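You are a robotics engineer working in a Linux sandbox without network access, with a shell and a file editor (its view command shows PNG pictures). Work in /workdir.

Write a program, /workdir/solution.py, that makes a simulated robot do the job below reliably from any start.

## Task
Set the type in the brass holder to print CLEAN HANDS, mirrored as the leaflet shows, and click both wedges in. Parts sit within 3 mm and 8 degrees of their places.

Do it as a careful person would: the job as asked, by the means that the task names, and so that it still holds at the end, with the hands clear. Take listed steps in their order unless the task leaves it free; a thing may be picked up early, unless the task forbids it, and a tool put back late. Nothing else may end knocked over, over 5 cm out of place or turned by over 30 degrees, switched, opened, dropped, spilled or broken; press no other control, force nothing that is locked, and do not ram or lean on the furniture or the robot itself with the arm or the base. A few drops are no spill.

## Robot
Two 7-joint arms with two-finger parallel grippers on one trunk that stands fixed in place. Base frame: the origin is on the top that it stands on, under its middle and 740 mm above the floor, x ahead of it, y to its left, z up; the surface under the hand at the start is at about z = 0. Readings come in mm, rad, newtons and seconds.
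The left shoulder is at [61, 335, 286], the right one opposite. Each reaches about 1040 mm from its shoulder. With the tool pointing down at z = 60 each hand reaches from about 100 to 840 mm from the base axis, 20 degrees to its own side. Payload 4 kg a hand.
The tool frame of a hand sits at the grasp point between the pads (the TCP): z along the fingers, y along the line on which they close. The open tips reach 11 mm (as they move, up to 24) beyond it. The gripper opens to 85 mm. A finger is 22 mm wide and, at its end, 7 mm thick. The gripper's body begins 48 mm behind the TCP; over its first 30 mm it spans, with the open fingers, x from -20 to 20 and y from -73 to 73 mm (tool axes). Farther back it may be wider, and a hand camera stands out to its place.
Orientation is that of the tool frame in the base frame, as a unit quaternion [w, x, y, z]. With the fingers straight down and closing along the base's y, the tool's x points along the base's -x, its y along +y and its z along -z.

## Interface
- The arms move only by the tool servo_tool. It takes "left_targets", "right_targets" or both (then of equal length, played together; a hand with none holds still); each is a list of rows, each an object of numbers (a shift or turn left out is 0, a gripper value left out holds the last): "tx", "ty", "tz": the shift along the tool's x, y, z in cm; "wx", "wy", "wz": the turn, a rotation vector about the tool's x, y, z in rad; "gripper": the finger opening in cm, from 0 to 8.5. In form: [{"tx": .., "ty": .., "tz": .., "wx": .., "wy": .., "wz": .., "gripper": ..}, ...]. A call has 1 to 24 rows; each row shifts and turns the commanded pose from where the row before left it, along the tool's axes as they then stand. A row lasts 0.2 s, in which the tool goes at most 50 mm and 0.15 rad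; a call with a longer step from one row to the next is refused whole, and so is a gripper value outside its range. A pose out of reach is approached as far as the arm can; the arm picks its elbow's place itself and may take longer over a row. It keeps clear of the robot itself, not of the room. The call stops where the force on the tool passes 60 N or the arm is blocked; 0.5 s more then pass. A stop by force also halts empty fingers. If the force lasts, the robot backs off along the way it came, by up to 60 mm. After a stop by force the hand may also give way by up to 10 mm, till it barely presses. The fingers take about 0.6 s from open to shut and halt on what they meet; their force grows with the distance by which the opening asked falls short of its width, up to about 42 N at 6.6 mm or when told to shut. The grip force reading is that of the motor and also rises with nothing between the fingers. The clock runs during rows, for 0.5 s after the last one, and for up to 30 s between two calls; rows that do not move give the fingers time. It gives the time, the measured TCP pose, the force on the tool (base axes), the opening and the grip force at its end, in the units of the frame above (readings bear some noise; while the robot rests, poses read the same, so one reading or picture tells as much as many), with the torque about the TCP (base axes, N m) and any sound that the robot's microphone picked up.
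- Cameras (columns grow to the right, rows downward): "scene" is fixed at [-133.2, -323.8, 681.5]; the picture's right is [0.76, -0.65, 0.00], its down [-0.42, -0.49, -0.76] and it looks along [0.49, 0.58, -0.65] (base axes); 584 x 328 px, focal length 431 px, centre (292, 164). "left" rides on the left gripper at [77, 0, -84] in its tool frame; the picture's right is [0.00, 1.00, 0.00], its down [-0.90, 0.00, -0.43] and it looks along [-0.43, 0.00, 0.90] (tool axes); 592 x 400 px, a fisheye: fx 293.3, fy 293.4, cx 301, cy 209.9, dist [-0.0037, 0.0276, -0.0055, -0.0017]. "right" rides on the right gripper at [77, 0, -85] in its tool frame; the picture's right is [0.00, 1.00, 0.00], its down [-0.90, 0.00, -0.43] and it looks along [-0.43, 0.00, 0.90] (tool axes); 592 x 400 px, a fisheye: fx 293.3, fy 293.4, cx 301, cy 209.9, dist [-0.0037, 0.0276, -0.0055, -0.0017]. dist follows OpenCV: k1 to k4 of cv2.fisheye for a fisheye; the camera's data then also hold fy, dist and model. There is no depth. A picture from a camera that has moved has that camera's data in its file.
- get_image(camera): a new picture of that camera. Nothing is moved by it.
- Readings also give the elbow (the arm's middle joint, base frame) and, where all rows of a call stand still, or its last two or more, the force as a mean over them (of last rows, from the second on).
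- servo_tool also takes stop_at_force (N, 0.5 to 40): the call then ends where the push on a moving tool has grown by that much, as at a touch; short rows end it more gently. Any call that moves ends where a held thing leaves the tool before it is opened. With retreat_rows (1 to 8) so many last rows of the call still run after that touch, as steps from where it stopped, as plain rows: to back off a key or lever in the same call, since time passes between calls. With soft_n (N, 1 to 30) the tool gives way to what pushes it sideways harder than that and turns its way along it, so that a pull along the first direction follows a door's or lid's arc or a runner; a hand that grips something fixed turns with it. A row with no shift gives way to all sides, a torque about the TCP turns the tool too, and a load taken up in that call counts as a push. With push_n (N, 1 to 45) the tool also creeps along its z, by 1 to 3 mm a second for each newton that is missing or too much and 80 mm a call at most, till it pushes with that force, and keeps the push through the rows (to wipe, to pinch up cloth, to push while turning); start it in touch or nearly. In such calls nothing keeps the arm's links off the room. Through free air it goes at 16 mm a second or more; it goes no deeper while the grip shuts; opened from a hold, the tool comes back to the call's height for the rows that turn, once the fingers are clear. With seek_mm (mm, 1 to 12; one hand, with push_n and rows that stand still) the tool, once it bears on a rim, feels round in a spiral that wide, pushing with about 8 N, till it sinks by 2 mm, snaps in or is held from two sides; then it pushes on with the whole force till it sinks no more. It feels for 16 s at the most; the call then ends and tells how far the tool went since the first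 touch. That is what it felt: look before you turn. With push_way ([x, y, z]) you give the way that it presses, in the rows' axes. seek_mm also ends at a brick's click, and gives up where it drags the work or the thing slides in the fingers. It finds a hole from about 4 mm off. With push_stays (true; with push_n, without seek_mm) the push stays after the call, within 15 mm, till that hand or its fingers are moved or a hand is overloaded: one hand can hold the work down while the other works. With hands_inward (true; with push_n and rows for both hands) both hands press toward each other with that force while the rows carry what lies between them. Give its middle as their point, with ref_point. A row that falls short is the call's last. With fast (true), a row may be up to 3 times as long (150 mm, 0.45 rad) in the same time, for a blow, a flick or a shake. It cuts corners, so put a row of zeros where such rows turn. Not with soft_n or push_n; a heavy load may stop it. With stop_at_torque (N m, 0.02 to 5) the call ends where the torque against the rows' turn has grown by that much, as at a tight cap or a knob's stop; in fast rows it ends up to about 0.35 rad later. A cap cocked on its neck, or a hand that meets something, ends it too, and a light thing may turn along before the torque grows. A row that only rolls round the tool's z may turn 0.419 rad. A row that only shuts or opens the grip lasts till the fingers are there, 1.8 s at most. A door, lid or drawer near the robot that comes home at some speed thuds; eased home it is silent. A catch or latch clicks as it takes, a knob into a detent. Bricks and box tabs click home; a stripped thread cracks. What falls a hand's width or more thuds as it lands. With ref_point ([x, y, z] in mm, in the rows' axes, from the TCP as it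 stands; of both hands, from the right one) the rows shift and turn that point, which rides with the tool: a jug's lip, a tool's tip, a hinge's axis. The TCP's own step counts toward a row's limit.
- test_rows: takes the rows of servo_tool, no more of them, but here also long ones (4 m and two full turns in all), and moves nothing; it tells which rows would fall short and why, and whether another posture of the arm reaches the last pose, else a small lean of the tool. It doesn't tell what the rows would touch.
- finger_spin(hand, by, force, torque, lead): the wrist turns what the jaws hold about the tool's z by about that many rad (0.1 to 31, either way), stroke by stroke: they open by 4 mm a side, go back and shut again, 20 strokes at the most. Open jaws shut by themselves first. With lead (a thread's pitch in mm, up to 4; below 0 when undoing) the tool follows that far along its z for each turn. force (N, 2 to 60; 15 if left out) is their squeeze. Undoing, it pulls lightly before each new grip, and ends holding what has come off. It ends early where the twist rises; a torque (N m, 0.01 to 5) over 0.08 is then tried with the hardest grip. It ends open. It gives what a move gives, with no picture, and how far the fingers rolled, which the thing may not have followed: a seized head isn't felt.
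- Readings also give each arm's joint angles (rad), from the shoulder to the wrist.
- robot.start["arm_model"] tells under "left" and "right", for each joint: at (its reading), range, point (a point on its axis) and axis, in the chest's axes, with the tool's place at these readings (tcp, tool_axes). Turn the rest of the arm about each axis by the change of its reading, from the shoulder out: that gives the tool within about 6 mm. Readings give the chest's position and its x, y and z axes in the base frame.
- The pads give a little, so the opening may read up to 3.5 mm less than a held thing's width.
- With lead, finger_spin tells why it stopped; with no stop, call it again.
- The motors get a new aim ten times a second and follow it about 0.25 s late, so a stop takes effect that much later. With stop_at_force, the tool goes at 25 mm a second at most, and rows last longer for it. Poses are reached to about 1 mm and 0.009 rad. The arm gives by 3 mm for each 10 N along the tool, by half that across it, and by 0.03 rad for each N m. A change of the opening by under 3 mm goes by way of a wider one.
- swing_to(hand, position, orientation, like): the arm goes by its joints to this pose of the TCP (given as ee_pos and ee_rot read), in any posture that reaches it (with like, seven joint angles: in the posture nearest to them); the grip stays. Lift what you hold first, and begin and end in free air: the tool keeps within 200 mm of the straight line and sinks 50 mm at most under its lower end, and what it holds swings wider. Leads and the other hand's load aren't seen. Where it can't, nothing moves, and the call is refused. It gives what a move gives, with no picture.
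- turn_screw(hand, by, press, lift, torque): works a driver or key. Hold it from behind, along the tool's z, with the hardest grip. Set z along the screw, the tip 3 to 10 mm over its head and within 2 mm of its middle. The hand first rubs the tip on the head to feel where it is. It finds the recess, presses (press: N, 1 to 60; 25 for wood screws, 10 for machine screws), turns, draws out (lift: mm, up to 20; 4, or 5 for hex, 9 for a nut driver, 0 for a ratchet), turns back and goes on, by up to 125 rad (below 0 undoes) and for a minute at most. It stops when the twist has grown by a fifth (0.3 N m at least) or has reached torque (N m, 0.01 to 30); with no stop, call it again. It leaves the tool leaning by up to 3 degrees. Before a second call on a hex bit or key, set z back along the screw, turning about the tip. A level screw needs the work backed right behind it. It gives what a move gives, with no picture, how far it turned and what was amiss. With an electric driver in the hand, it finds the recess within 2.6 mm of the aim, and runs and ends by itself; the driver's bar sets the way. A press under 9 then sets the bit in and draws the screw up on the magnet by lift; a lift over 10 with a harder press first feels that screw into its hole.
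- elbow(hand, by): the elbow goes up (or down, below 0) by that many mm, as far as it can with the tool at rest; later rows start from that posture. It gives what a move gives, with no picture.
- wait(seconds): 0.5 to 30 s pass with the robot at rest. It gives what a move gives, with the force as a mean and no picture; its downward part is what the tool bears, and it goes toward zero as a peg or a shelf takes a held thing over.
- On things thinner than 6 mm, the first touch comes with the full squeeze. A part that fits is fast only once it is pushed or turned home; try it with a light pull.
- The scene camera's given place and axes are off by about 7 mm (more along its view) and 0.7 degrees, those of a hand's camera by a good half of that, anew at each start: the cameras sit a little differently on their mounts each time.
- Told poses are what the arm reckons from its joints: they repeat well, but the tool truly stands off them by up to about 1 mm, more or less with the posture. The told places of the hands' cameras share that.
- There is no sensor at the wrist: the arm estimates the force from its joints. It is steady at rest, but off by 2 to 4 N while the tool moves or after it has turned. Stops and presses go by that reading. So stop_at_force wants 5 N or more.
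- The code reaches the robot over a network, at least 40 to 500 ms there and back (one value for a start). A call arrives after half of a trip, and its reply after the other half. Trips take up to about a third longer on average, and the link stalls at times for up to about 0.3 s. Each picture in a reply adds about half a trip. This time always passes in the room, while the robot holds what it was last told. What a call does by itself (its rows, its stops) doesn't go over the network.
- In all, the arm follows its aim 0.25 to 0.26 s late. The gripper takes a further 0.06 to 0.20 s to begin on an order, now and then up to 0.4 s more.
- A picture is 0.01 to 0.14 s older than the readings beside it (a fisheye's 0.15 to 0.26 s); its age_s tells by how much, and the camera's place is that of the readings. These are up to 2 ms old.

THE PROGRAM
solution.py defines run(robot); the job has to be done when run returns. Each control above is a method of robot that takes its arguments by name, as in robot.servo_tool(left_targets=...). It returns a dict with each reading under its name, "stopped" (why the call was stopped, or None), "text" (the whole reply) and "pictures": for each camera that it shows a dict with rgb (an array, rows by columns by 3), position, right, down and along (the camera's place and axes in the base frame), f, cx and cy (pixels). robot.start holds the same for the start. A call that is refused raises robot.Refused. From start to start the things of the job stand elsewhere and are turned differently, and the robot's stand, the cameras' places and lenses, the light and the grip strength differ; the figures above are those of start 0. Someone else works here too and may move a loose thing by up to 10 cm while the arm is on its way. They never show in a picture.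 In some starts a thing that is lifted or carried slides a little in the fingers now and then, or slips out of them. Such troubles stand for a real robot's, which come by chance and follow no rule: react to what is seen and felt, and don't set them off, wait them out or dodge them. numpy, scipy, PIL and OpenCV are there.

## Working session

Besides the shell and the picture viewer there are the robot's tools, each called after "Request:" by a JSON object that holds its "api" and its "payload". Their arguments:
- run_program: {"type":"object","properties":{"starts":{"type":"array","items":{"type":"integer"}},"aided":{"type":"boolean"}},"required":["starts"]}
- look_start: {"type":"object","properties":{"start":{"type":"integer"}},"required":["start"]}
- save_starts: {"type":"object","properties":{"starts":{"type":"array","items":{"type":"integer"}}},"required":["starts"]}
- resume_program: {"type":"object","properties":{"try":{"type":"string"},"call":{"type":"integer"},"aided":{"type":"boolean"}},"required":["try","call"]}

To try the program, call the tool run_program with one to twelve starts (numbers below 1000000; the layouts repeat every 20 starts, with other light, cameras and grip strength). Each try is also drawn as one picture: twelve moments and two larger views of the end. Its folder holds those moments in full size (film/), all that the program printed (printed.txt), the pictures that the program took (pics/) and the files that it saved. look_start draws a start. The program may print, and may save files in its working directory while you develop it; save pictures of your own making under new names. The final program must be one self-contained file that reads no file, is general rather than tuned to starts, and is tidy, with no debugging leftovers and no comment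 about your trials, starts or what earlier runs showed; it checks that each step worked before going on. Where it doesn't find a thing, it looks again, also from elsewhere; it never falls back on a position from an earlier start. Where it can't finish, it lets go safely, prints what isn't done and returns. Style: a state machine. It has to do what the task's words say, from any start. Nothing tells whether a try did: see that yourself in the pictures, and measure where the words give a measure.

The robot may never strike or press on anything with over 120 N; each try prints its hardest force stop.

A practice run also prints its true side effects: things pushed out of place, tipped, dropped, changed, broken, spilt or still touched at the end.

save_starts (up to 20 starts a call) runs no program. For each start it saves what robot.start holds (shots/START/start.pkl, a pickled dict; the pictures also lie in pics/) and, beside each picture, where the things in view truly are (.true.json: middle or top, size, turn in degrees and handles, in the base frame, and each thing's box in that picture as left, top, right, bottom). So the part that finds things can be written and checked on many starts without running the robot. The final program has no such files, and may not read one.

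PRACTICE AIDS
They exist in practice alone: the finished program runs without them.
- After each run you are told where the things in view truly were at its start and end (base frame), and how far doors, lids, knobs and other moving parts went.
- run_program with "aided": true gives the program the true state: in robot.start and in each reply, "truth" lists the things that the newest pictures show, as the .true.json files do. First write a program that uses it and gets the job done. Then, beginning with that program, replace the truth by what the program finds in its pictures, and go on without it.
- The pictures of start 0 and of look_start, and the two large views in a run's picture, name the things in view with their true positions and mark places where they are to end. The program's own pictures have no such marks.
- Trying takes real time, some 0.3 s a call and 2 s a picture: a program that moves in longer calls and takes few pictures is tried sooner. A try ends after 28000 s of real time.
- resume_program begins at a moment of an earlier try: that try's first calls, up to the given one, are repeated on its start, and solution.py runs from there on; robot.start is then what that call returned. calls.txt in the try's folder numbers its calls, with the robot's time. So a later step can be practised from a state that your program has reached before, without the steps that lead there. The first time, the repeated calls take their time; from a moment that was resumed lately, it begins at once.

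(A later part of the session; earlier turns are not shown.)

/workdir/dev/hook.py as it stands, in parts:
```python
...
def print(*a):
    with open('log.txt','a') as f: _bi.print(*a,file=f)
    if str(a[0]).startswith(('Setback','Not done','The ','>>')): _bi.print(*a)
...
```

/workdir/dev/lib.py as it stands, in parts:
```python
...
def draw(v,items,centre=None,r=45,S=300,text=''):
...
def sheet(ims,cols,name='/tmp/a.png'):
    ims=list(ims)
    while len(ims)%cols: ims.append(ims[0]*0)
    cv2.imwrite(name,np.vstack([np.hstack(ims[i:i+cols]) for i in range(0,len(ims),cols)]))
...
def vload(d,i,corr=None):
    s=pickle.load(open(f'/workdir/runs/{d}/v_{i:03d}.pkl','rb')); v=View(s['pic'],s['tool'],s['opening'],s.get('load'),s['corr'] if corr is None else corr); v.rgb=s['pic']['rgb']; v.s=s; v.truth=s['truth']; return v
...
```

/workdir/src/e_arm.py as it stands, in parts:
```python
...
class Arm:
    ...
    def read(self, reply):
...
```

```bash
cd /workdir && cat src/b_models.py src/c_vision.py; cat build.sh
```

```text
# ---------------------------------------------------------------- what the things look like

@dataclass
class Outline:
    """Edges of a thing as rows of points, and spots on it that bear its telling colour."""
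    points: np.ndarray      # edge, point, xyz
    faces: np.ndarray       # edge, the two faces that meet there, their normals
    spots: np.ndarray = None
    spot_normals: np.ndarray = None
    colour: str = None

    def unhidden(self, eye, boxes):
        """The outline without the edges that the boxes (pose, half sizes) hide from the eye."""
        toward = (eye - self.points) / norm(eye - self.points, axis=-1, keepdims=True)
        rays = self.points + np.arange(2, 50, 2)[:, None, None, None] * toward
        hidden = np.zeros(self.points.shape[:2], bool)
        for pose, half in boxes:
            hidden |= (box_distance(carry(inverse(pose), rays), half) < 0).any(0)
        shown = hidden.mean(1) < 0.4
        return Outline(self.points[shown], self.faces[shown])


def prism_edges(profile, half_y, piece=25.0):
    """Edges of a convex x-z profile (anticlockwise) drawn out along y, cut into short pieces."""
    corners = np.array([(x, 0.0, z) for x, z in profile])
    sides = np.roll(corners, -1, 0) - corners
    normals = np.cross(sides, (0, -1, 0)) / norm(sides, axis=1, keepdims=True)
    across = np.array([0.0, 1.0, 0.0])
    lines = []
    for i, corner in enumerate(corners):
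        lines.append((corner - across * half_y, corner + across * half_y, normals[i - 1], normals[i]))
        for sign in (-1, 1):
            start = corner + sign * across * half_y
            lines.append((start, start + sides[i], normals[i], sign * across))
    edges = []
    for start, end, *faces in lines:
        pieces = int(np.ceil(norm(end - start) / piece))
        for i in range(pieces):
            fractions = (i + np.linspace(0.12, 0.88, 7)) / pieces
            edges.append((start + fractions[:, None] * (end - start), np.array(faces)))
    return edges


def box_edges(half, low, high):
    return prism_edges([(-half[0], low), (half[0], low), (half[0], high), (-half[0], high)], half[1])


def side_spots(half, heights):
    """Spots and their normals round the four sides of a box."""
    spots = []
    for axis, sign, along, z in itertools.product((0, 1), (-1, 1), (-0.6, 0.0, 0.6), heights):
        spot, normal = np.array([0.0, 0.0, z]), np.zeros(3)
        spot[axis], spot[1 - axis], normal[axis] = sign * half[axis], along * half[1 - axis], sign
        spots.append((spot, normal))
    return spots


def make_outline(edges, spots=(), colour=None):
    return Outline(*map(np.array, zip(*edges)), *map(np.array, zip(*spots)), colour=colour)


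def block_outline():
    wood = box_edges(HALF["block"], -HALF["block"][2], WOOD_TOP)
    for _, faces in wood:   # the pad hides the wood's far top edges
        if faces[:, 2].max() > 0.5:
            faces[:] = faces[faces[:, 2].argmin()]
    pad = [edge for edge in box_edges(PAD_HALF, WOOD_TOP, PAD_TOP) if edge[1][:, 2].max() > 0.5]
    return make_outline(wood + pad, side_spots(PAD_HALF, [(WOOD_TOP + PAD_TOP) / 2]), "pink")


def wedge_outline():
    x, y, z = HALF["wedge"]
    edges = prism_edges([(-3.8, -z), (3.8, -z), (x, -3), (5.7, z), (-5.7, z), (-x, -3)], y)
    top = [(np.array([a, b, z]), np.array([0.0, 0.0, 1.0])) for a in (-4, 4) for b in (-7, 0, 7)]
    return make_outline(edges, side_spots(HALF["wedge"], (-3, 3, 8)) + top, "blue")


def holder_outline():
    """The holder's frame lies in the middle of its top. Its short ends alone tell its place lengthwise, so they count more."""
    rims = [(points + (0, y, 0), np.array([(0.0, 0.0, 1.0)] * 2))
            for points, faces in box_edges(SLOT_HALF, -SLOT_DEPTH, 0.0) if faces[:, 2].max() > 0.5 for y in SLOT_Y]
    box = box_edges(HOLDER_HALF, -2 * HOLDER_HALF[2], 0.0)
    ends = [edge for edge in box if np.ptp(edge[0][:, 1]) > 1]
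    return make_outline(box + rims + 2 * ends)


OUTLINES = {"block": block_outline(), "wedge": wedge_outline(), "holder": holder_outline()}


def arc(x, y, rx, ry, start, end):
    angles = np.radians(np.linspace(start, end, 13))
    return list(zip(x + rx * np.cos(angles), y + ry * np.sin(angles)))


# The letters as they stand on the type, mirrored, as lines of a round pen.
STROKES = {
    "A": [[(-4.6, -5.8), (0, 5.8), (4.6, -5.8)], [(-3.1, -2.0), (3.1, -2.0)]],
    "C": [arc(-0.5, 0, 4.9, 5.8, -130, 130)],
    "D": [[(3.9, -5.8), (3.9, 5.8)] + arc(1.2, 0, 5.3, 5.8, 90, 270) + [(3.9, -5.8)]],
    "E": [[(-3.5, 5.8), (3.5, 5.8), (3.5, -5.8), (-3.5, -5.8)], [(3.5, 0), (-2.4, 0)]],
    "H": [[(-4, -5.8), (-4, 5.8)], [(4, -5.8), (4, 5.8)], [(-4, 0), (4, 0)]],
    "L": [[(3.5, 5.8), (3.5, -5.8), (-3.5, -5.8)]],
    "N": [[(-4, 5.8), (-4, -5.8), (4, 5.8), (4, -5.8)]],
    "S": [arc(0, 2.9, 3.5, 2.9, 153, -90) + arc(0, -2.9, 3.5, 2.9, 90, 333)],
    "T": [[(-4.6, 5.8), (4.6, 5.8)], [(0, 5.8), (0, -5.8)]],
    "Y": [[(-4.4, 5.8), (0, 0), (4.4, 5.8)], [(0, 0), (0, -5.8)]],
    "heart": [arc(-2.9, 2.4, 2.2, 2.2, 0, 220) + [(0, -4.0)] + arc(2.9, 2.4, 2.2, 2.2, -40, 180)],
}
GLYPHS = tuple(STROKES)
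FACE_POINTS = grid(span(6, 1), span(7, 1), [GLYPH_MID])


def glyph_pattern(name, softness):
    """The face's brightness at the face points, with zero mean and unit length."""
    scale, middle = 10, 140
    canvas = np.ones((2 * middle + 1,) * 2, np.float32)
    lines = [np.round(np.array(line) * scale + middle).astype(np.int32) for line in STROKES[name]]
    cv2.polylines(canvas, lines, False, 0.0, 22)
    if name == "heart":
        cv2.fillPoly(canvas, lines, 0.0)
    column, row = (FACE_POINTS[:, :2] * scale + middle).astype(int).T
    pattern = cv2.GaussianBlur(canvas, (0, 0), softness * scale)[row, column]
    pattern -= pattern.mean()
    return pattern / norm(pattern)


PATTERNS = {softness: np.array([glyph_pattern(name, softness) for name in GLYPHS]) for softness in (0.6, 0.9, 1.2)}


# ---------------------------------------------------------------- pictures

def blur(image, sigma):
    return cv2.GaussianBlur(image, (0, 0), sigma)


def sample(image, pixels):
    rows = np.ascontiguousarray(pixels, np.float32).reshape(-1, 2)
    count = len(rows)
    rows = np.resize(rows, (-(-count // 1024), 1024, 2))
    values = cv2.remap(image, rows, None, cv2.INTER_LINEAR)
    return values.reshape((-1,) + image.shape[2:])[:count].reshape(pixels.shape[:-1] + image.shape[2:])


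class View:
    """A hand camera's picture, with its place and the channels that the fits work on."""

    def __init__(self, picture, tool, opening, load, correction):
        self.tool, self.opening, self.load = tool, opening, load
        self.told = moved_to(np.eye(4), picture["position"])
        axes = np.array([picture["right"], picture["down"], picture["along"]]).T
        self.told[:3, :3] = Rotation.from_matrix(axes).as_matrix()
        self.focal = np.array([picture["f"], picture["fy"]])
        self.centre = np.array([picture["cx"], picture["cy"]])
        self.lens = picture["dist"]
        rgb = np.asarray(picture["rgb"], np.float32)
        self.red = np.log(blur(rgb[..., 0], 0.6) + 20)
        self.bright = blur(rgb[..., 1], 1.0) > 24
        self.correct(correction)
        self._split_colours(rgb)
        light = blur(rgb.mean(2), 12)[..., None] + 15
        channels = rgb @ np.float32([[0.2, 1, 0], [0.2, -1, -1], [0.2, 0, 1]]) / light
        self.slopes = {}
        for sigma in (0.9, 2.0):
            smooth = blur(channels, sigma) * (sigma + 0.6)
            self.slopes[sigma] = np.dstack([np.gradient(smooth, axis=axis) for axis in (1, 0)])

    def correct(self, correction):
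        """Sets the camera's offset on its mount, and with it which pixels the hand leaves clear."""
        self.eye = self.told @ correction
        rows, columns = np.indices(self.red.shape)
        clear = (np.hypot(columns - self.centre[0], rows - self.centre[1]) < 315).astype(np.uint8)
        boxes = [grid(*zip(low, high)) for low, high in hand_boxes(self.opening)[:11]]
        if self.load is not None:
            boxes.append(carry(self.load, corners_of(HALF["block"] + 2)))
        for corners in boxes:
            cv2.fillConvexPoly(clear, cv2.convexHull(self.project(carry(self.tool, corners)).astype(np.int32)), 0)
        self.clear = cv2.erode(clear, np.ones((5, 5)), borderValue=0).astype(np.float32)
        self.lit = self.clear * self.bright

    def _split_colours(self, rgb):
        """Two hues that are zero on the mat, whatever the light and the camera's cast."""
        logs = np.log(blur(rgb, 1.0) + 6)
        blue = logs[..., 2] - logs[..., 1]
        pink = logs[..., 0] - logs[..., 1] + blue / 2
        lit = self.lit > 0
        on_mat = lit & (pink < np.percentile(pink[lit], 6) + 0.1)
        self.pink = pink - np.median(pink[on_mat])
        self.blue = blue - np.median(blue[on_mat])
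        self.mat = ((self.pink < 0.15) & (np.abs(self.blue - 0.08) < 0.22)).astype(np.float32)
        self.colours = {"pink": np.clip((self.pink - 0.47) / 0.15, 0, 1),
                        "blue": np.clip((self.blue - 0.3) / 0.15, 0, 1)}

    def project(self, points):
        local = ((points - place_of(self.eye)) @ self.eye[:3, :3]).astype(np.float32)
        off_axis = np.hypot(local[..., 0], local[..., 1]) + 1e-6
        angle = np.arctan2(off_axis, local[..., 2])
        return local[..., :2] * (self._bend(angle) * angle / off_axis)[..., None] * self.focal + self.centre

    def _bend(self, angle):
        square = np.minimum(angle, 1.4) ** 2
        k = self.lens
        return 1 + square * (k[0] + square * (k[1] + square * (k[2] + square * k[3])))

    def point_at(self, pixel, height):
        """Where the ray through a pixel meets a level plane."""
        flat = (np.asarray(pixel) - self.centre) / self.focal
        angle = radius = norm(flat) + 1e-9
        for _ in range(8):
            angle = radius / self._bend(angle)
        ray = self.eye[:3, :3] @ np.append(flat * np.sin(angle) / radius, np.cos(angle))
        return place_of(self.eye) + ray * (height - self.eye[2, 3]) / min(ray[2], -1e-3)

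    def sees(self, points):
        return sample(self.clear, self.project(points)) > 0.9

    def covers(self, pose, half, pixel):
        """Whether a box at this pose hides the pixel."""
        corners = self.project(carry(pose, corners_of(half))).astype(np.float32)
        return cv2.pointPolygonTest(cv2.convexHull(corners), tuple(map(float, pixel)), False) >= 0

    def patches(self):
        """Patches in the colour of a part: (colour, middle pixel, area in pixels)."""
        masks = {"pink": self.pink > 0.54, "blue": self.blue > 0.42,
                 "wood": (self.pink > 0.35) & (self.blue < blur(self.blue, 15) - 0.07)}
        for colour, mask in masks.items():
            mask = cv2.morphologyEx((mask * self.lit).astype(np.uint8), cv2.MORPH_OPEN, np.ones((2, 2)))
            if colour == "pink":
                mask = cv2.morphologyEx(mask, cv2.MORPH_CLOSE, np.ones((5, 5)))
            _, _, stats, middles = cv2.connectedComponentsWithStats(mask)
            for area, middle in zip(stats[1:, cv2.CC_STAT_AREA], middles[1:]):
                yield colour, middle, area

    def edge_match(self, outline, poses, sigma=0.9, masked=True):
        """For each pose, from 0 to 1: how well the edges that face the camera show in the picture."""
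        edges, count, _ = outline.points.shape
        pixels = self.project(carry(poses, outline.points.reshape(-1, 3))).reshape(-1, edges, count, 2)
        eye = carry(inverse(poses), place_of(self.eye)[None])
        toward = eye - outline.points[:, count // 2]
        facing = np.einsum("pek,efk->pef", toward, outline.faces).max(-1) / norm(toward, axis=-1)
        run = pixels[:, :, -1] - pixels[:, :, 0]
        length = norm(run, axis=-1) + 1e-6
        slopes = sample(self.slopes[sigma], pixels)
        shown = sample(self.clear, pixels) if masked else np.ones(pixels.shape[:-1])
        slopes = (slopes * shown[..., None]).sum(2) / (shown.sum(2)[..., None] + 0.5)
        step = norm(slopes[..., :3] * run[..., 1:] - slopes[..., 3:] * run[..., :1], axis=-1) / length
        weight = np.clip(facing / 0.12, 0, 1) * length * shown.mean(2)
        return (weight * step / (step + 0.08)).sum(1) / (weight.sum(1) + 10)

    def colour_match(self, outline, poses):
        """For each pose: the share of the spots facing the camera that bear their colour."""
        toward = carry(inverse(poses), place_of(self.eye)[None]) - outline.spots
        weight = np.clip((toward * outline.spot_normals).sum(-1) / norm(toward, axis=-1), 0, 0.4)
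        found = sample(self.colours[outline.colour], self.project(carry(poses, outline.spots)))
        return (weight * found).sum(1) / (weight.sum(1) + 0.3)

    def glyph_match(self, poses):
        """For each pose and glyph: its correlation with the picture of the block's face."""
        face = sample(self.red, self.project(carry(poses, FACE_POINTS)))
        face -= face.mean(1, keepdims=True)
        pixel_size = norm(place_of(poses[0]) - place_of(self.eye)) / self.focal[0]
        patterns = PATTERNS[min(PATTERNS, key=lambda softness: abs(softness - 1.4 * pixel_size))]
        return face @ patterns.T / (norm(face, axis=1, keepdims=True) + 0.1)


# ---------------------------------------------------------------- fitting poses to pictures

def climb(score, spread, rounds=12, count=100):
    """The parameters, starting from zero, at which score is best: a cross-entropy search."""
    random = np.random.default_rng(0)
    spread = np.asarray(spread, float)
    middle, shape = np.zeros(len(spread)), np.eye(len(spread))
    for _ in range(rounds):
        trials = random.multivariate_normal(middle, shape, count)
        trials[0] = middle
        best = trials[np.argsort(-score(trials * spread))[:count // 7]]
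        shape = 0.25 * shape + 0.75 * (best - middle).T @ (best - middle) / len(best)
        middle = best.mean(0)
    return middle * spread


def nudge(steps):
    return shift(*steps.T[:3]) @ turn(*steps.T[3:])


def refine(score, pose, spread, axes=np.eye(4), stiffness=0.0, **effort):
    """Improves a pose by shifts and turns along the given axes; spread sizes each of the six."""
    pivot = moved_to(axes, place_of(pose))
    rest = inverse(pivot) @ pose
    give = np.maximum(spread, 1e-9)
    steps = climb(lambda s: score(pivot @ nudge(s) @ rest) - stiffness * ((s / give) ** 2).sum(1), spread, **effort)
    pose = pivot @ nudge(steps) @ rest
    return pose, float(score(pose[None])[0])


def fit_holder(views, guess, reach, rise=0, contents=()):
    """The holder within reach of a guess (and within rise of its height): (pose, match)."""
    boxes = [(part.pose, HALF[part.kind]) for part in contents]
    outlines = [OUTLINES["holder"].unhidden(place_of(inverse(guess) @ view.eye), boxes) for view in views]

    def score(poses, sigma=0.9):
        return np.mean([view.edge_match(outline, poses, sigma) for view, outline in zip(views, outlines)], 0)

    level = moved_to(guess, np.append(guess[:2, 3], HOLDER_TOP))
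    layers = [level @ poses_round((0, 0, z), reach, 2.5, [yaw]) for z, yaw in grid(span(rise, 5), span(reach / 3, 2))]
    pose = np.concatenate(layers)[np.concatenate([score(layer, 2.0) for layer in layers]).argmax()]
    pose, _ = refine(lambda poses: score(poses, 2.0), pose, [1, 1, 0.5 + rise / 6, 0, 0, 1], rounds=6, count=56)
    lengthwise = pose @ shift(span(8, 0.5))
    return refine(score, lengthwise[score(lengthwise).argmax()], [0.5, 0.5, 0.6, 0, 0, 0.4], rounds=8, count=70)


def border_match(views, holder):
    """From 0 to 1: how well an end and a long side of the holder lie where the mat begins to show."""
    shares = np.zeros((2, 2))
    for axis, side in np.ndindex(2, 2):
        out = (2 * side - 1) * np.eye(3)[axis]
        line = (out + np.linspace(-0.9, 0.9, 15)[:, None] * np.eye(3)[1 - axis]) * HOLDER_HALF
        agree = []
        for view in views:
            faced = (place_of(inverse(holder) @ view.eye) - line[0]) @ out > 0
            points = carry(holder, np.array([line - 3 * out, line + 4 * out - (0, 0, 2 * HOLDER_HALF[2] * faced)]))
            within, beyond = sample(view.mat, view.project(points)) > 0.5
            agree += list((beyond & ~within)[view.sees(points).all(0)])
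        shares[axis, side] = sum(agree) / max(len(agree), 4)
    return shares.max(1).min()


def calibrate(views, guess):
    """From views round the holder: the camera's offset on its mount, the holder's pose, and the match."""
    seen = [fit_holder([view], guess, 16, 15)[0] for view in views]
    rows = np.vstack([np.hstack([-view.told[:3, :3], np.eye(3)[:, :2]]) for view in views])
    told = np.hstack([place_of(pose) - (0, 0, HOLDER_TOP) for pose in seen])
    rough = least_squares(lambda x: rows @ x - told, np.r_[0, 0, 0, guess[:2, 3]], loss="soft_l1").x
    holder = moved_to(seen[0], np.append(rough[3:], HOLDER_TOP))
    spread = np.array([3, 3, 6, 0.4, 0.4, 0.4, 3, 3, 1.5])
    total = np.r_[rough[:3], np.zeros(6)]

    def holder_at(steps):
        return shift(*steps.T[6:8]) @ holder @ turn(z=steps.T[8])

    def score(steps, sigma):
        steps = total + steps
        undo = inverse(nudge(steps[:, :6]))
        match = [view.edge_match(OUTLINES["holder"], view.eye @ undo @ inverse(view.told) @ holder_at(steps), sigma)
                 for view in views]
        return np.mean(match, 0) - 2e-4 * ((steps / spread)[:, :6] ** 2).sum(1)

    for sigma, scale in ((2.0, 0.5), (0.9, 0.25)):
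        total = total + climb(lambda steps: score(steps, sigma), spread * scale, rounds=20, count=180)
    return nudge(total[:6]), holder_at(total), float(score(np.zeros((1, 9)), 0.9)[0])


def likeness(views, kind, poses, sigma=0.9, masked=True):
    outline = OUTLINES[kind]
    return np.mean([view.edge_match(outline, poses, sigma, masked) + 0.3 * view.colour_match(outline, poses)
                    for view in views], 0)


def part_score(views, kind, name, masked=True):
    """The score for poses of a part; a block's glyph counts where its name is known."""
    def score(poses):
        glyph = name in GLYPHS and np.mean([view.glyph_match(poses)[:, GLYPHS.index(name)] for view in views], 0)
        return likeness(views, kind, poses, masked=masked) + 0.5 * glyph

    return score


def poses_round(place, reach, step, yaws):
    """Level poses on a grid about a place."""
    x, y, yaw = grid(span(reach, step), span(reach, step), yaws).T
    return shift(place[0] + x, place[1] + y, place[2]) @ turn(z=yaw)


def best_views(views, place, count=3):
    """The nearest views that show the place free of the fingers."""
    margin = place + np.array([(0, 0, 0), (9, 0, 0), (-9, 0, 0), (0, 9, 0), (0, -9, 0)])
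    showing = sorted((norm(place_of(view.eye) - place), i) for i, view in enumerate(views) if view.sees(margin).all())
    return [views[i] for distance, i in showing[:count] if distance < 1.35 * showing[0][0]]


def top_view(views, test, height):
    """The level rectangle round the largest area that passes a colour test: (pose, half sizes)."""
    xs, ys = np.arange(0, 750, 3.0), np.arange(-650, 750, 3.0)
    points = grid(xs, ys, [height])
    passed, shown = np.zeros(len(points)), np.zeros(len(points))
    for view in views:
        pixels = view.project(points)
        weight = sample(view.lit, pixels) * (100 / norm(points - place_of(view.eye), axis=1)) ** 4
        passed += weight * sample(test(view).astype(np.float32), pixels)
        shown += weight
    mask = ndimage.binary_opening((passed > 0.5 * shown + 1e-4).reshape(len(xs), len(ys)), iterations=1)
    labels, count = ndimage.label(ndimage.binary_closing(mask, iterations=2))
    if not count:
        return None, np.zeros(2)
    largest = labels.ravel() == 1 + np.bincount(labels.ravel())[1:].argmax()
    (x, y), (length, width), yaw = cv2.minAreaRect(points[largest, :2].astype(np.float32))
    if length < width:
        length, width, yaw = width, length, yaw + 90
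    return shift(x, y, height) @ turn(z=yaw), np.array([length, width]) / 2
#!/bin/sh
cd /workdir; cat src/[a-g]_*.py > solution.py; [ "$1" = final ] || cat dev/hook.py >> solution.py; python3 -c "import solution" && wc -l solution.py
```

```bash
cd /workdir && grep -nE "^STATE|Setback|>>|!!|loose|part " runs/019_start18/log.txt | grep -v "heard: snap$" | cut -c1-260 | head -150
```

```text
1:STATE begin call 0 t 0 0 None
2:STATE survey call 2 t 12 0 None
54:    loose [('D', [400, 225, 18], 0.9), ('C', [243, 149, 18], 0.92), ('N', [464, 53, 18], 0.89), ('N', [398, 53, 18], 0.93), ('H', [442, -151, 18], 0.91), ('A', [195, 22, 18], 0.92), ('E', [192, 61, 18], 0.91), ('heart', [425, 171, 18], 0.95), ('Y', [399, -1
55:STATE choose call 80 t 96 0 None
56:STATE approach call 80 t 96 0 ('heart', [219.0, -29.0, 18.0])
60:    part heart [218.4 -29.9  18.    0.    0.   27.5] 0.96
62:STATE grasp call 85 t 111 0 ('heart', [218.0, -30.0, 18.0])
66:STATE bring call 89 t 118 0 ('heart', [218.0, -30.0, 18.0])
72:STATE insert call 94 t 124 0 ('heart', [218.0, -30.0, 18.0])
78:STATE verify call 100 t 134 0 ('heart', [218.0, -30.0, 18.0])
82:STATE choose call 103 t 136 1 ('heart', [218.0, -30.0, 18.0])
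83:STATE approach call 103 t 136 1 ('N', [398.0, 53.0, 18.0])
86:    part N [396.9  52.8  18.    0.    0.   73.2] 0.95
88:STATE grasp call 106 t 138 1 ('N', [397.0, 53.0, 18.0])
92:STATE bring call 110 t 146 1 ('N', [397.0, 53.0, 18.0])
93:>> monkey drop N 1 call 111
95:Setback: the part slipped out
96:STATE recover call 112 t 149 1 ('N', [397.0, 53.0, 18.0])
108:    loose [('D', [400, 225, 18], 0.9), ('C', [243, 149, 18], 0.92), ('N', [464, 53, 18], 0.89), ('H', [442, -151, 18], 0.91), ('A', [195, 22, 18], 0.92), ('E', [192, 61, 18], 0.91), ('heart', [425, 171, 18], 0.95), ('Y', [399, -146, 18], 0.92), ('L', [282,
109:STATE choose call 129 t 169 1 ('N', [397.0, 53.0, 18.0])
110:STATE approach call 129 t 169 1 ('N', [366.0, 22.0, 18.0])
114:    part N [365.6  21.   18.    0.    0.  -85.9] 0.87
116:STATE grasp call 134 t 175 1 ('N', [366.0, 21.0, 18.0])
120:STATE bring call 138 t 182 1 ('N', [366.0, 21.0, 18.0])
121:>> monkey drop N 1 call 139
123:Setback: the part slipped out
124:STATE recover call 140 t 185 1 ('N', [366.0, 21.0, 18.0])
135:    loose [('D', [400, 225, 18], 0.9), ('C', [243, 149, 18], 0.92), ('N', [464, 53, 18], 0.89), ('H', [442, -151, 18], 0.91), ('A', [195, 22, 18], 0.92), ('E', [192, 61, 18], 0.91), ('heart', [425, 171, 18], 0.95), ('Y', [399, -146, 18], 0.92), ('L', [282,
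136:STATE choose call 155 t 200 1 ('N', [366.0, 21.0, 18.0])
137:STATE approach call 155 t 200 1 ('N', [464.0, 53.0, 18.0])
140:    part N [462.1  52.6  18.    0.    0.  -29.7] 0.88
142:>> monkey holder [356.9  14.5  21.9   0.    0.  -88.5]
143:STATE grasp call 158 t 204 1 ('N', [462.0, 53.0, 18.0])
147:STATE bring call 162 t 211 1 ('N', [462.0, 53.0, 18.0])
150:STATE relocate call 165 t 214 1 ('N', [462.0, 53.0, 18.0])
161:    loose [('D', [400, 225, 18], 0.9), ('C', [243, 149, 18], 0.92), ('H', [442, -151, 18], 0.91), ('A', [195, 22, 18], 0.92), ('E', [192, 61, 18], 0.91), ('heart', [425, 171, 18], 0.95), ('Y', [399, -146, 18], 0.92), ('L', [282, 255, 18], 0.92), ('A', [255
162:STATE bring call 180 t 230 1 ('N', [462.0, 53.0, 18.0])
163:>> monkey drop N 1 call 181
165:Setback: the part slipped out
166:STATE recover call 182 t 237 1 ('N', [462.0, 53.0, 18.0])
178:    loose [('D', [400, 225, 18], 0.9), ('C', [243, 149, 18], 0.92), ('H', [442, -151, 18], 0.91), ('A', [195, 22, 18], 0.92), ('E', [192, 61, 18], 0.91), ('heart', [425, 171, 18], 0.95), ('Y', [399, -146, 18], 0.92), ('L', [282, 255, 18], 0.92), ('A', [255
179:STATE choose call 199 t 254 1 ('N', [462.0, 53.0, 18.0])
180:STATE examine call 199 t 254 1 (None, [229.0, -72.0, 15.0])
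189:    part None [229.1 -71.7  15.   70.7  67.1  67.1] 0.83
191:STATE grasp call 212 t 268 1 (None, [229.0, -72.0, 15.0])
196:STATE set_down call 218 t 279 1 (None, [229.0, -72.0, 15.0])
202:STATE choose call 226 t 291 1 (None, [229.0, -72.0, 15.0])
203:STATE examine call 226 t 291 1 (None, [240.0, -136.0, 18.0])
212:    part N [ 239.2 -136.8   18.     0.     0.   -81.9] 0.93
214:STATE choose call 239 t 305 1 ('N', [239.0, -137.0, 18.0])
215:STATE approach call 239 t 305 1 ('N', [239.0, -137.0, 18.0])
219:    part N [ 239.1 -136.6   18.     0.     0.    97.4] 0.95
221:STATE grasp call 244 t 310 1 ('N', [239.0, -137.0, 18.0])
225:STATE bring call 248 t 317 1 ('N', [239.0, -137.0, 18.0])
226:>> monkey drop N 1 call 249
228:Setback: the part slipped out
229:STATE recover call 250 t 321 1 ('N', [239.0, -137.0, 18.0])
241:    loose [('D', [400, 225, 18], 0.9), ('C', [243, 149, 18], 0.92), ('H', [442, -151, 18], 0.91), ('A', [195, 22, 18], 0.92), ('E', [192, 61, 18], 0.91), ('heart', [425, 171, 18], 0.95), ('Y', [399, -146, 18], 0.92), ('L', [282, 255, 18], 0.92), ('A', [255
242:STATE choose call 267 t 341 1 ('N', [239.0, -137.0, 18.0])
243:STATE examine call 267 t 341 1 (None, [326.0, -6.0, 27.0])
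253:    part None [326.   -5.4  27.6  39.2  38.8  84.3] 0.75
255:STATE grasp call 282 t 359 1 (None, [326.0, -5.0, 28.0])
261:STATE set_down call 290 t 372 1 (None, [326.0, -5.0, 28.0])
267:STATE choose call 298 t 386 1 (None, [326.0, -5.0, 28.0])
268:STATE examine call 298 t 386 1 (None, [400.0, 44.0, 18.0])
278:    part N [400.2  45.   18.    0.    0.  176.1] 0.95
280:STATE choose call 313 t 402 1 ('N', [400.0, 45.0, 18.0])
281:STATE approach call 313 t 402 1 ('N', [400.0, 45.0, 18.0])
284:    part N [399.7  44.5  18.    0.    0.   -3.9] 0.91
286:STATE grasp call 316 t 404 1 ('N', [400.0, 44.0, 18.0])
290:STATE bring call 320 t 412 1 ('N', [400.0, 44.0, 18.0])
292:>> monkey drop N 1 call 323
294:Setback: the part slipped out
295:STATE recover call 324 t 418 1 ('N', [400.0, 44.0, 18.0])
307:    loose [('D', [400, 225, 18], 0.9), ('C', [243, 149, 18], 0.92), ('H', [442, -151, 18], 0.91), ('A', [195, 22, 18], 0.92), ('E', [192, 61, 18], 0.91), ('heart', [425, 171, 18], 0.95), ('Y', [399, -146, 18], 0.92), ('L', [282, 255, 18], 0.92), ('A', [255
308:STATE choose call 341 t 439 1 ('N', [400.0, 44.0, 18.0])
309:STATE examine call 341 t 439 1 (None, [386.0, -22.0, 14.0])
319:    part None [ 385.2  -21.3   14.   116.2   20.8 -116.2] 0.81
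321:STATE grasp call 356 t 454 1 (None, [385.0, -21.0, 14.0])
327:STATE set_down call 364 t 468 1 (None, [385.0, -21.0, 14.0])
332:STATE choose call 370 t 477 1 (None, [385.0, -21.0, 14.0])
333:STATE examine call 370 t 477 1 (None, [330.0, 15.0, 31.0])
342:Setback: there is no room to grip a part
343:STATE recover call 383 t 492 1 (None, [321.0, 12.0, 27.0])
346:    loose [('D', [400, 225, 18], 0.9), ('C', [243, 149, 18], 0.92), ('H', [442, -151, 18], 0.91), ('A', [195, 22, 18], 0.92), ('E', [192, 61, 18], 0.91), ('heart', [425, 171, 18], 0.95), ('Y', [399, -146, 18], 0.92), ('L', [282, 255, 18], 0.92), ('A', [255
347:STATE choose call 385 t 498 1 (None, [321.0, 12.0, 27.0])
348:STATE examine call 385 t 498 1 (None, [321.0, 12.0, 27.0])
363:    part None [321.5  12.5  27.5  37.5 -37.4 -84.6] 0.71
365:STATE choose call 408 t 522 1 (None, [321.0, 12.0, 27.0])
366:STATE examine call 408 t 522 1 (None, [420.0, -16.0, 14.0])
375:    part None [ 420.3  -16.2   14.   117.2   19.2 -117.2] 0.81
377:STATE grasp call 421 t 537 1 (None, [420.0, -16.0, 14.0])
383:STATE set_down call 429 t 552 1 (None, [420.0, -16.0, 14.0])
389:STATE choose call 437 t 566 1 (None, [420.0, -16.0, 14.0])
390:STATE examine call 437 t 566 1 (None, [322.0, 12.0, 28.0])
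404:    part None [321.9  11.9  28.2  33.4 -32.1 -84.9] 0.74
406:STATE choose call 458 t 588 1 (None, [322.0, 12.0, 28.0])
407:STATE examine call 458 t 588 1 (None, [440.0, -36.0, 18.0])
417:    part N [ 438.7  -36.1   18.    -0.    -0.  -100. ] 0.92
419:STATE choose call 473 t 604 1 ('N', [439.0, -36.0, 18.0])
420:STATE examine call 473 t 604 1 (None, [321.0, 12.0, 28.0])
435:    part None [321.2  12.2  27.6  33.8 -33.5 -85. ] 0.75
437:STATE choose call 496 t 630 1 (None, [321.0, 12.0, 28.0])
438:STATE approach call 496 t 630 1 ('N', [439.0, -36.0, 18.0])
441:    part N [439.  -36.9  18.   -0.   -0.  -98.7] 0.92
443:STATE grasp call 499 t 633 1 ('N', [439.0, -37.0, 18.0])
447:STATE bring call 503 t 640 1 ('N', [439.0, -37.0, 18.0])
452:STATE insert call 506 t 642 1 ('N', [439.0, -37.0, 18.0])
454:    !! left 645.5 stopped in row 4 (left hand): the force on the tool changed by as much as was asked; the commanded pose now lies on the row's line, as far along as the tool got
456:Setback: stopped in row 4 (left hand): the force on the tool changed by as much as was asked; the commanded pose now lies on the row's line, as far along as the tool got
457:STATE recover call 508 t 646 1 ('N', [439.0, -37.0, 18.0])
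460:    loose [('D', [400, 225, 18], 0.9), ('C', [243, 149, 18], 0.92), ('H', [442, -151, 18], 0.91), ('A', [195, 22, 18], 0.92), ('E', [192, 61, 18], 0.91), ('heart', [425, 171, 18], 0.95), ('Y', [399, -146, 18], 0.92), ('L', [282, 255, 18], 0.92), ('A', [255
461:STATE bring call 510 t 648 1 ('N', [439.0, -37.0, 18.0])
466:STATE insert call 513 t 650 1 ('N', [439.0, -37.0, 18.0])
468:    !! left 653.2 stopped in row 4 (left hand): the force on the tool changed by as much as was asked; the commanded pose now lies on the row's line, as far along as the tool got
470:Setback: stopped in row 4 (left hand): the force on the tool changed by as much as was asked; the commanded pose now lies on the row's line, as far along as the tool got
471:STATE recover call 515 t 653 1 ('N', [439.0, -37.0, 18.0])
474:    loose [('D', [400, 225, 18], 0.9), ('C', [243, 149, 18], 0.92), ('H', [442, -151, 18], 0.91), ('A', [195, 22, 18], 0.92), ('E', [192, 61, 18], 0.91), ('heart', [425, 171, 18], 0.95), ('Y', [399, -146, 18], 0.92), ('L', [282, 255, 18], 0.92), ('A', [255
475:STATE bring call 517 t 656 1 ('N', [439.0, -37.0, 18.0])
480:STATE insert call 520 t 658 1 ('N', [439.0, -37.0, 18.0])
482:    !! left 660.9 stopped in row 4 (left hand): the force on the tool changed by as much as was asked; the commanded pose now lies on the row's line, as far along as the tool got
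484:Setback: stopped in row 4 (left hand): the force on the tool changed by as much as was asked; the commanded pose now lies on the row's line, as far along as the tool got
485:STATE recover call 522 t 661 1 ('N', [439.0, -37.0, 18.0])
488:    loose [('D', [400, 225, 18], 0.9), ('C', [243, 149, 18], 0.92), ('H', [442, -151, 18], 0.91), ('A', [195, 22, 18], 0.92), ('E', [192, 61, 18], 0.91), ('heart', [425, 171, 18], 0.95), ('Y', [399, -146, 18], 0.92), ('L', [282, 255, 18], 0.92), ('A', [255
489:STATE put_aside call 524 t 664 1 ('N', [439.0, -37.0, 18.0])
490:STATE set_down call 524 t 664 1 ('N', [439.0, -37.0, 18.0])
495:STATE choose call 530 t 672 1 ('N', [439.0, -37.0, 18.0])
496:STATE approach call 530 t 672 1 ('N', [400.0, 4.0, 18.0])
499:    part N [398.7   5.6  18.    0.    0.  -80.7] 0.86
501:STATE grasp call 533 t 674 1 ('N', [399.0, 6.0, 18.0])
505:STATE bring call 537 t 681 1 ('N', [399.0, 6.0, 18.0])
510:STATE insert call 540 t 682 1 ('N', [399.0, 6.0, 18.0])
512:    !! left 685.6 stopped in row 3 (left hand): the force on the tool changed by as much as was asked; the commanded pose now lies on the row's line, as far along as the tool got
514:Setback: stopped in row 3 (left hand): the force on the tool changed by as much as was asked; the commanded pose now lies on the row's line, as far along as the tool got
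515:STATE recover call 542 t 686 1 ('N', [399.0, 6.0, 18.0])
518:    loose [('D', [400, 225, 18], 0.9), ('C', [243, 149, 18], 0.92), ('H', [442, -151, 18], 0.91), ('A', [195, 22, 18], 0.92), ('E', [192, 61, 18], 0.91), ('heart', [425, 171, 18], 0.95), ('Y', [399, -146, 18], 0.92), ('L', [282, 255, 18], 0.92), ('A', [255
519:STATE bring call 544 t 688 1 ('N', [399.0, 6.0, 18.0])
524:STATE insert call 547 t 690 1 ('N', [399.0, 6.0, 18.0])
526:    !! left 693.3 stopped in row 4 (left hand): the force on the tool changed by as much as was asked; the commanded pose now lies on the row's line, as far along as the tool got
528:Setback: stopped in row 4 (left hand): the force on the tool changed by as much as was asked; the commanded pose now lies on the row's line, as far along as the tool got
529:STATE recover call 549 t 693 1 ('N', [399.0, 6.0, 18.0])
532:    loose [('D', [400, 225, 18], 0.9), ('C', [243, 149, 18], 0.92), ('H', [442, -151, 18], 0.91), ('A', [195, 22, 18], 0.92), ('E', [192, 61, 18], 0.91), ('heart', [425, 171, 18], 0.95), ('Y', [399, -146, 18], 0.92), ('L', [282, 255, 18], 0.92), ('A', [255
533:STATE bring call 551 t 696 1 ('N', [399.0, 6.0, 18.0])
538:STATE insert call 554 t 698 1 ('N', [399.0, 6.0, 18.0])
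540:    !! left 700.9 stopped in row 4 (left hand): the force on the tool changed by as much as was asked; the commanded pose now lies on the row's line, as far along as the tool got
542:Setback: stopped in row 4 (left hand): the force on the tool changed by as much as was asked; the commanded pose now lies on the row's line, as far along as the tool got
543:STATE recover call 556 t 701 1 ('N', [399.0, 6.0, 18.0])
546:    loose [('D', [400, 225, 18], 0.9), ('C', [243, 149, 18], 0.92), ('H', [442, -151, 18], 0.91), ('A', [195, 22, 18], 0.92), ('E', [192, 61, 18], 0.91), ('heart', [425, 171, 18], 0.95), ('Y', [399, -146, 18], 0.92), ('L', [282, 255, 18], 0.92), ('A', [255
547:STATE put_aside call 558 t 704 1 ('N', [399.0, 6.0, 18.0])
548:STATE set_down call 558 t 704 1 ('N', [399.0, 6.0, 18.0])
```

```bash
cd /workdir && sed -n 333,365p runs/019_start18/log.txt | cut -c1-300; cat dev/vm.py; python3 - <<'E'
exec(open('/workdir/dev/lib.py').read())
import re
L=open('/workdir/runs/019_start18/log.txt').read().split('\n')[347:363]
ids=[int(l.split()[1]) for l in L if l.strip().startswith('pic')]
print(ids)
ims=[]
for i in ids:
    v=vload('019_start18',i); ims.append(draw(v,[],(321.5,12.5,27),60,400,str(i)))
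sheet(ims,3)
E
```

```text
STATE examine call 370 t 477 1 (None, [330.0, 15.0, 31.0])
    mv l 481.1 [329.9   5.   75. ] e [-0.1 -0.3  0.2] [ 0.1 -0.1 -0.3] F [ 2. -2.  0.] w 30.7 j [  50   34   -1  109    1   37 -141] [ 37. -40.] el [216 156 636]
    pic 62 left examine
    mv l 484.6 [321.6  13.3  75. ] e [ 0.3  0.  -0.1] [0.4 0.1 0.1] F [ 1. -1.  1.] w 30.7 j [ 35  35 -22 111  21  38 -85] [  36. -114.] el [260 196 631]
    mv l 486.2 [319.9  15.   75. ] e [-0.2  0.2 -0.4] [-0.2 -0.1  0.2] F [ 1. -1.  0.] w 30.7
    pic 63 left examine
    mv l 489.6 [327.6  22.7  75. ] e [-0.1 -0.1 -0.3] [-0.3 -0.   0.2] F [ 2. -2. -1.] w 30.7 j [ 18  42 -46 111  42  45 -19] [  35. -200.] el [325 250 603]
    mv l 491.5 [329.9  25.   75. ] e [0.2 0.3 0.1] [ 0.1  0.2 -0.2] F [ 1. -2.  1.] w 30.7 j [ 15  44 -51 111  46  48  -1] [  36. -222.] el [342 262 591]
    pic 64 left examine
Setback: there is no room to grip a part
STATE recover call 383 t 492 1 (None, [321.0, 12.0, 27.0])
    mv l 498.2 [330.1  25.3  75.1] e [0. 0. 0.] [ 0.  0. -0.] F [ 0. -0.  0.] w 30.7
    mat [360.  -15.5   6.    0.    0.   90. ] [397. 168.] holder [303.8 -17.2  21.3   0.    0.  -89.9] [array([ 0.3, -1.1,  4. , -0.1, -0. ,  0.1]), array([ 5.4, -2.1, -2.1, -0. ,  0.1,  0. ])]
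    loose [('D', [400, 225, 18], 0.9), ('C', [243, 149, 18], 0.92), ('H', [442, -151, 18], 0.91), ('A', [195, 22, 18], 0.92), ('E', [192, 61, 18], 0.91), ('heart', [425, 171, 18], 0.95), ('Y', [399, -146, 18], 0.92), ('L', [282, 255, 18], 0.92), ('A', [255, 98, 18], 0.92), ('wedge', [347, 164, 16], 
STATE choose call 385 t 498 1 (None, [321.0, 12.0, 27.0])
STATE examine call 385 t 498 1 (None, [321.0, 12.0, 27.0])
    mv l 502.3 [331.2  15.4  75. ] e [-0.4 -0.1 -0.2] [-0.2  0.   0.1] F [ 1.  2. -1.] w 30.7 j [ 10  53 -65 109  58  59  58] [  36. -290.] el [391 281 542]
    mv l 504.1 [331.5  12.5  75. ] e [-0.1 -0.2  0.3] [ 0.1 -0.2 -0.3] F [ 2.  2. -0.] w 30.7 j [  9  56 -69 109  61  63  76] [  36. -310.] el [404 284 524]
    pic 65 left examine
    mv l 507.6 [323.8  20.1  75.1] e [ 0.6 -0.   0.6] [0.2 0.2 0.2] F [-0.  2. -1.] w 30.7 j [ 14  46 -55 111  50  51  15] [  36. -241.] el [353 264 580]
    mv l 509.4 [321.5  22.5  75. ] e [-0.4 -0.2 -0.8] [-0.  0.  0.] F [1. 1. 0.] w 30.7 j [ 16  44 -51 112  47  47  -3] [  35. -220.] el [338 257 593]
    pic 66 left examine
    mv l 512.9 [313.7  14.7  74.8] e [-0.4 -0.1  0.8] [-0.1  0.1  0. ] F [-1.  0. -2.] w 30.7 j [ 28  37 -33 112  31  40 -59] [  35. -150.] el [285 218 624]
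    mv l 514.7 [311.5  12.5  75. ] e [0.2 0.  0.7] [-0.  -0.5 -0.2] F [ 0.  1. -2.] w 30.7 j [ 33  35 -27 112  25  38 -76] [  35. -128.] el [266 204 631]
    pic 67 left examine
    mv l 516.8 [266.5  12.5 140. ] e [ 0.1  0.4 -0.7] [-0.2  0.2  0.1] F [-0.  0. -3.] w 85.2
    pic 68 left examine
    mv l 520.3 [308.8 -29.7 139.8] e [ 0.2 -0.2  0.5] [ 0.3 -0.   0.2] F [-1.  2. -1.] w 85.2 j [  47   29  -12  102    8   50 -132] [ 49. -55.] el [204 184 653]
    mv l 522.1 [321.5 -42.5 140. ] e [ 0.4 -0.2  0.2] [ 0. -0.  0.] F [ 0.  1. -2.] w 85.2 j [  51   31   -6   99    4   51 -148] [ 51. -35.] el [199 168 648]
    pic 69 left examine
    part None [321.5  12.5  27.5  37.5 -37.4 -84.6] 0.71
      truth N [322.0, 13.0, 27.0] -90.0 45 est-true [-0.5 -0.5  0.5]
STATE choose call 408 t 522 1 (None, [321.0, 12.0, 27.0])
from lib import *
d=sys.argv[1]; ims=[]
for i in map(int,sys.argv[2].split(',')):
    v=vload(d,i); s=v.s; it=[]
    if len(sys.argv)>5:
        it=[(k,T) for k,T,n in s['loose']]+[(k,s['holder']@T) for k,T,n in s['seated']]+([('holder',s['holder'])] if s['holder'] is not None else [])
        if s['holding']: it.append((s['plan'][0],v.tool@s['plan'][2]))
    ims.append(draw(v,it,S=int(592*float(sys.argv[4])),text=f"{i} {s['cam']} {s['tag']}"))
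sheet(ims,int(sys.argv[3]))
[65, 66, 67, 68, 69]
```

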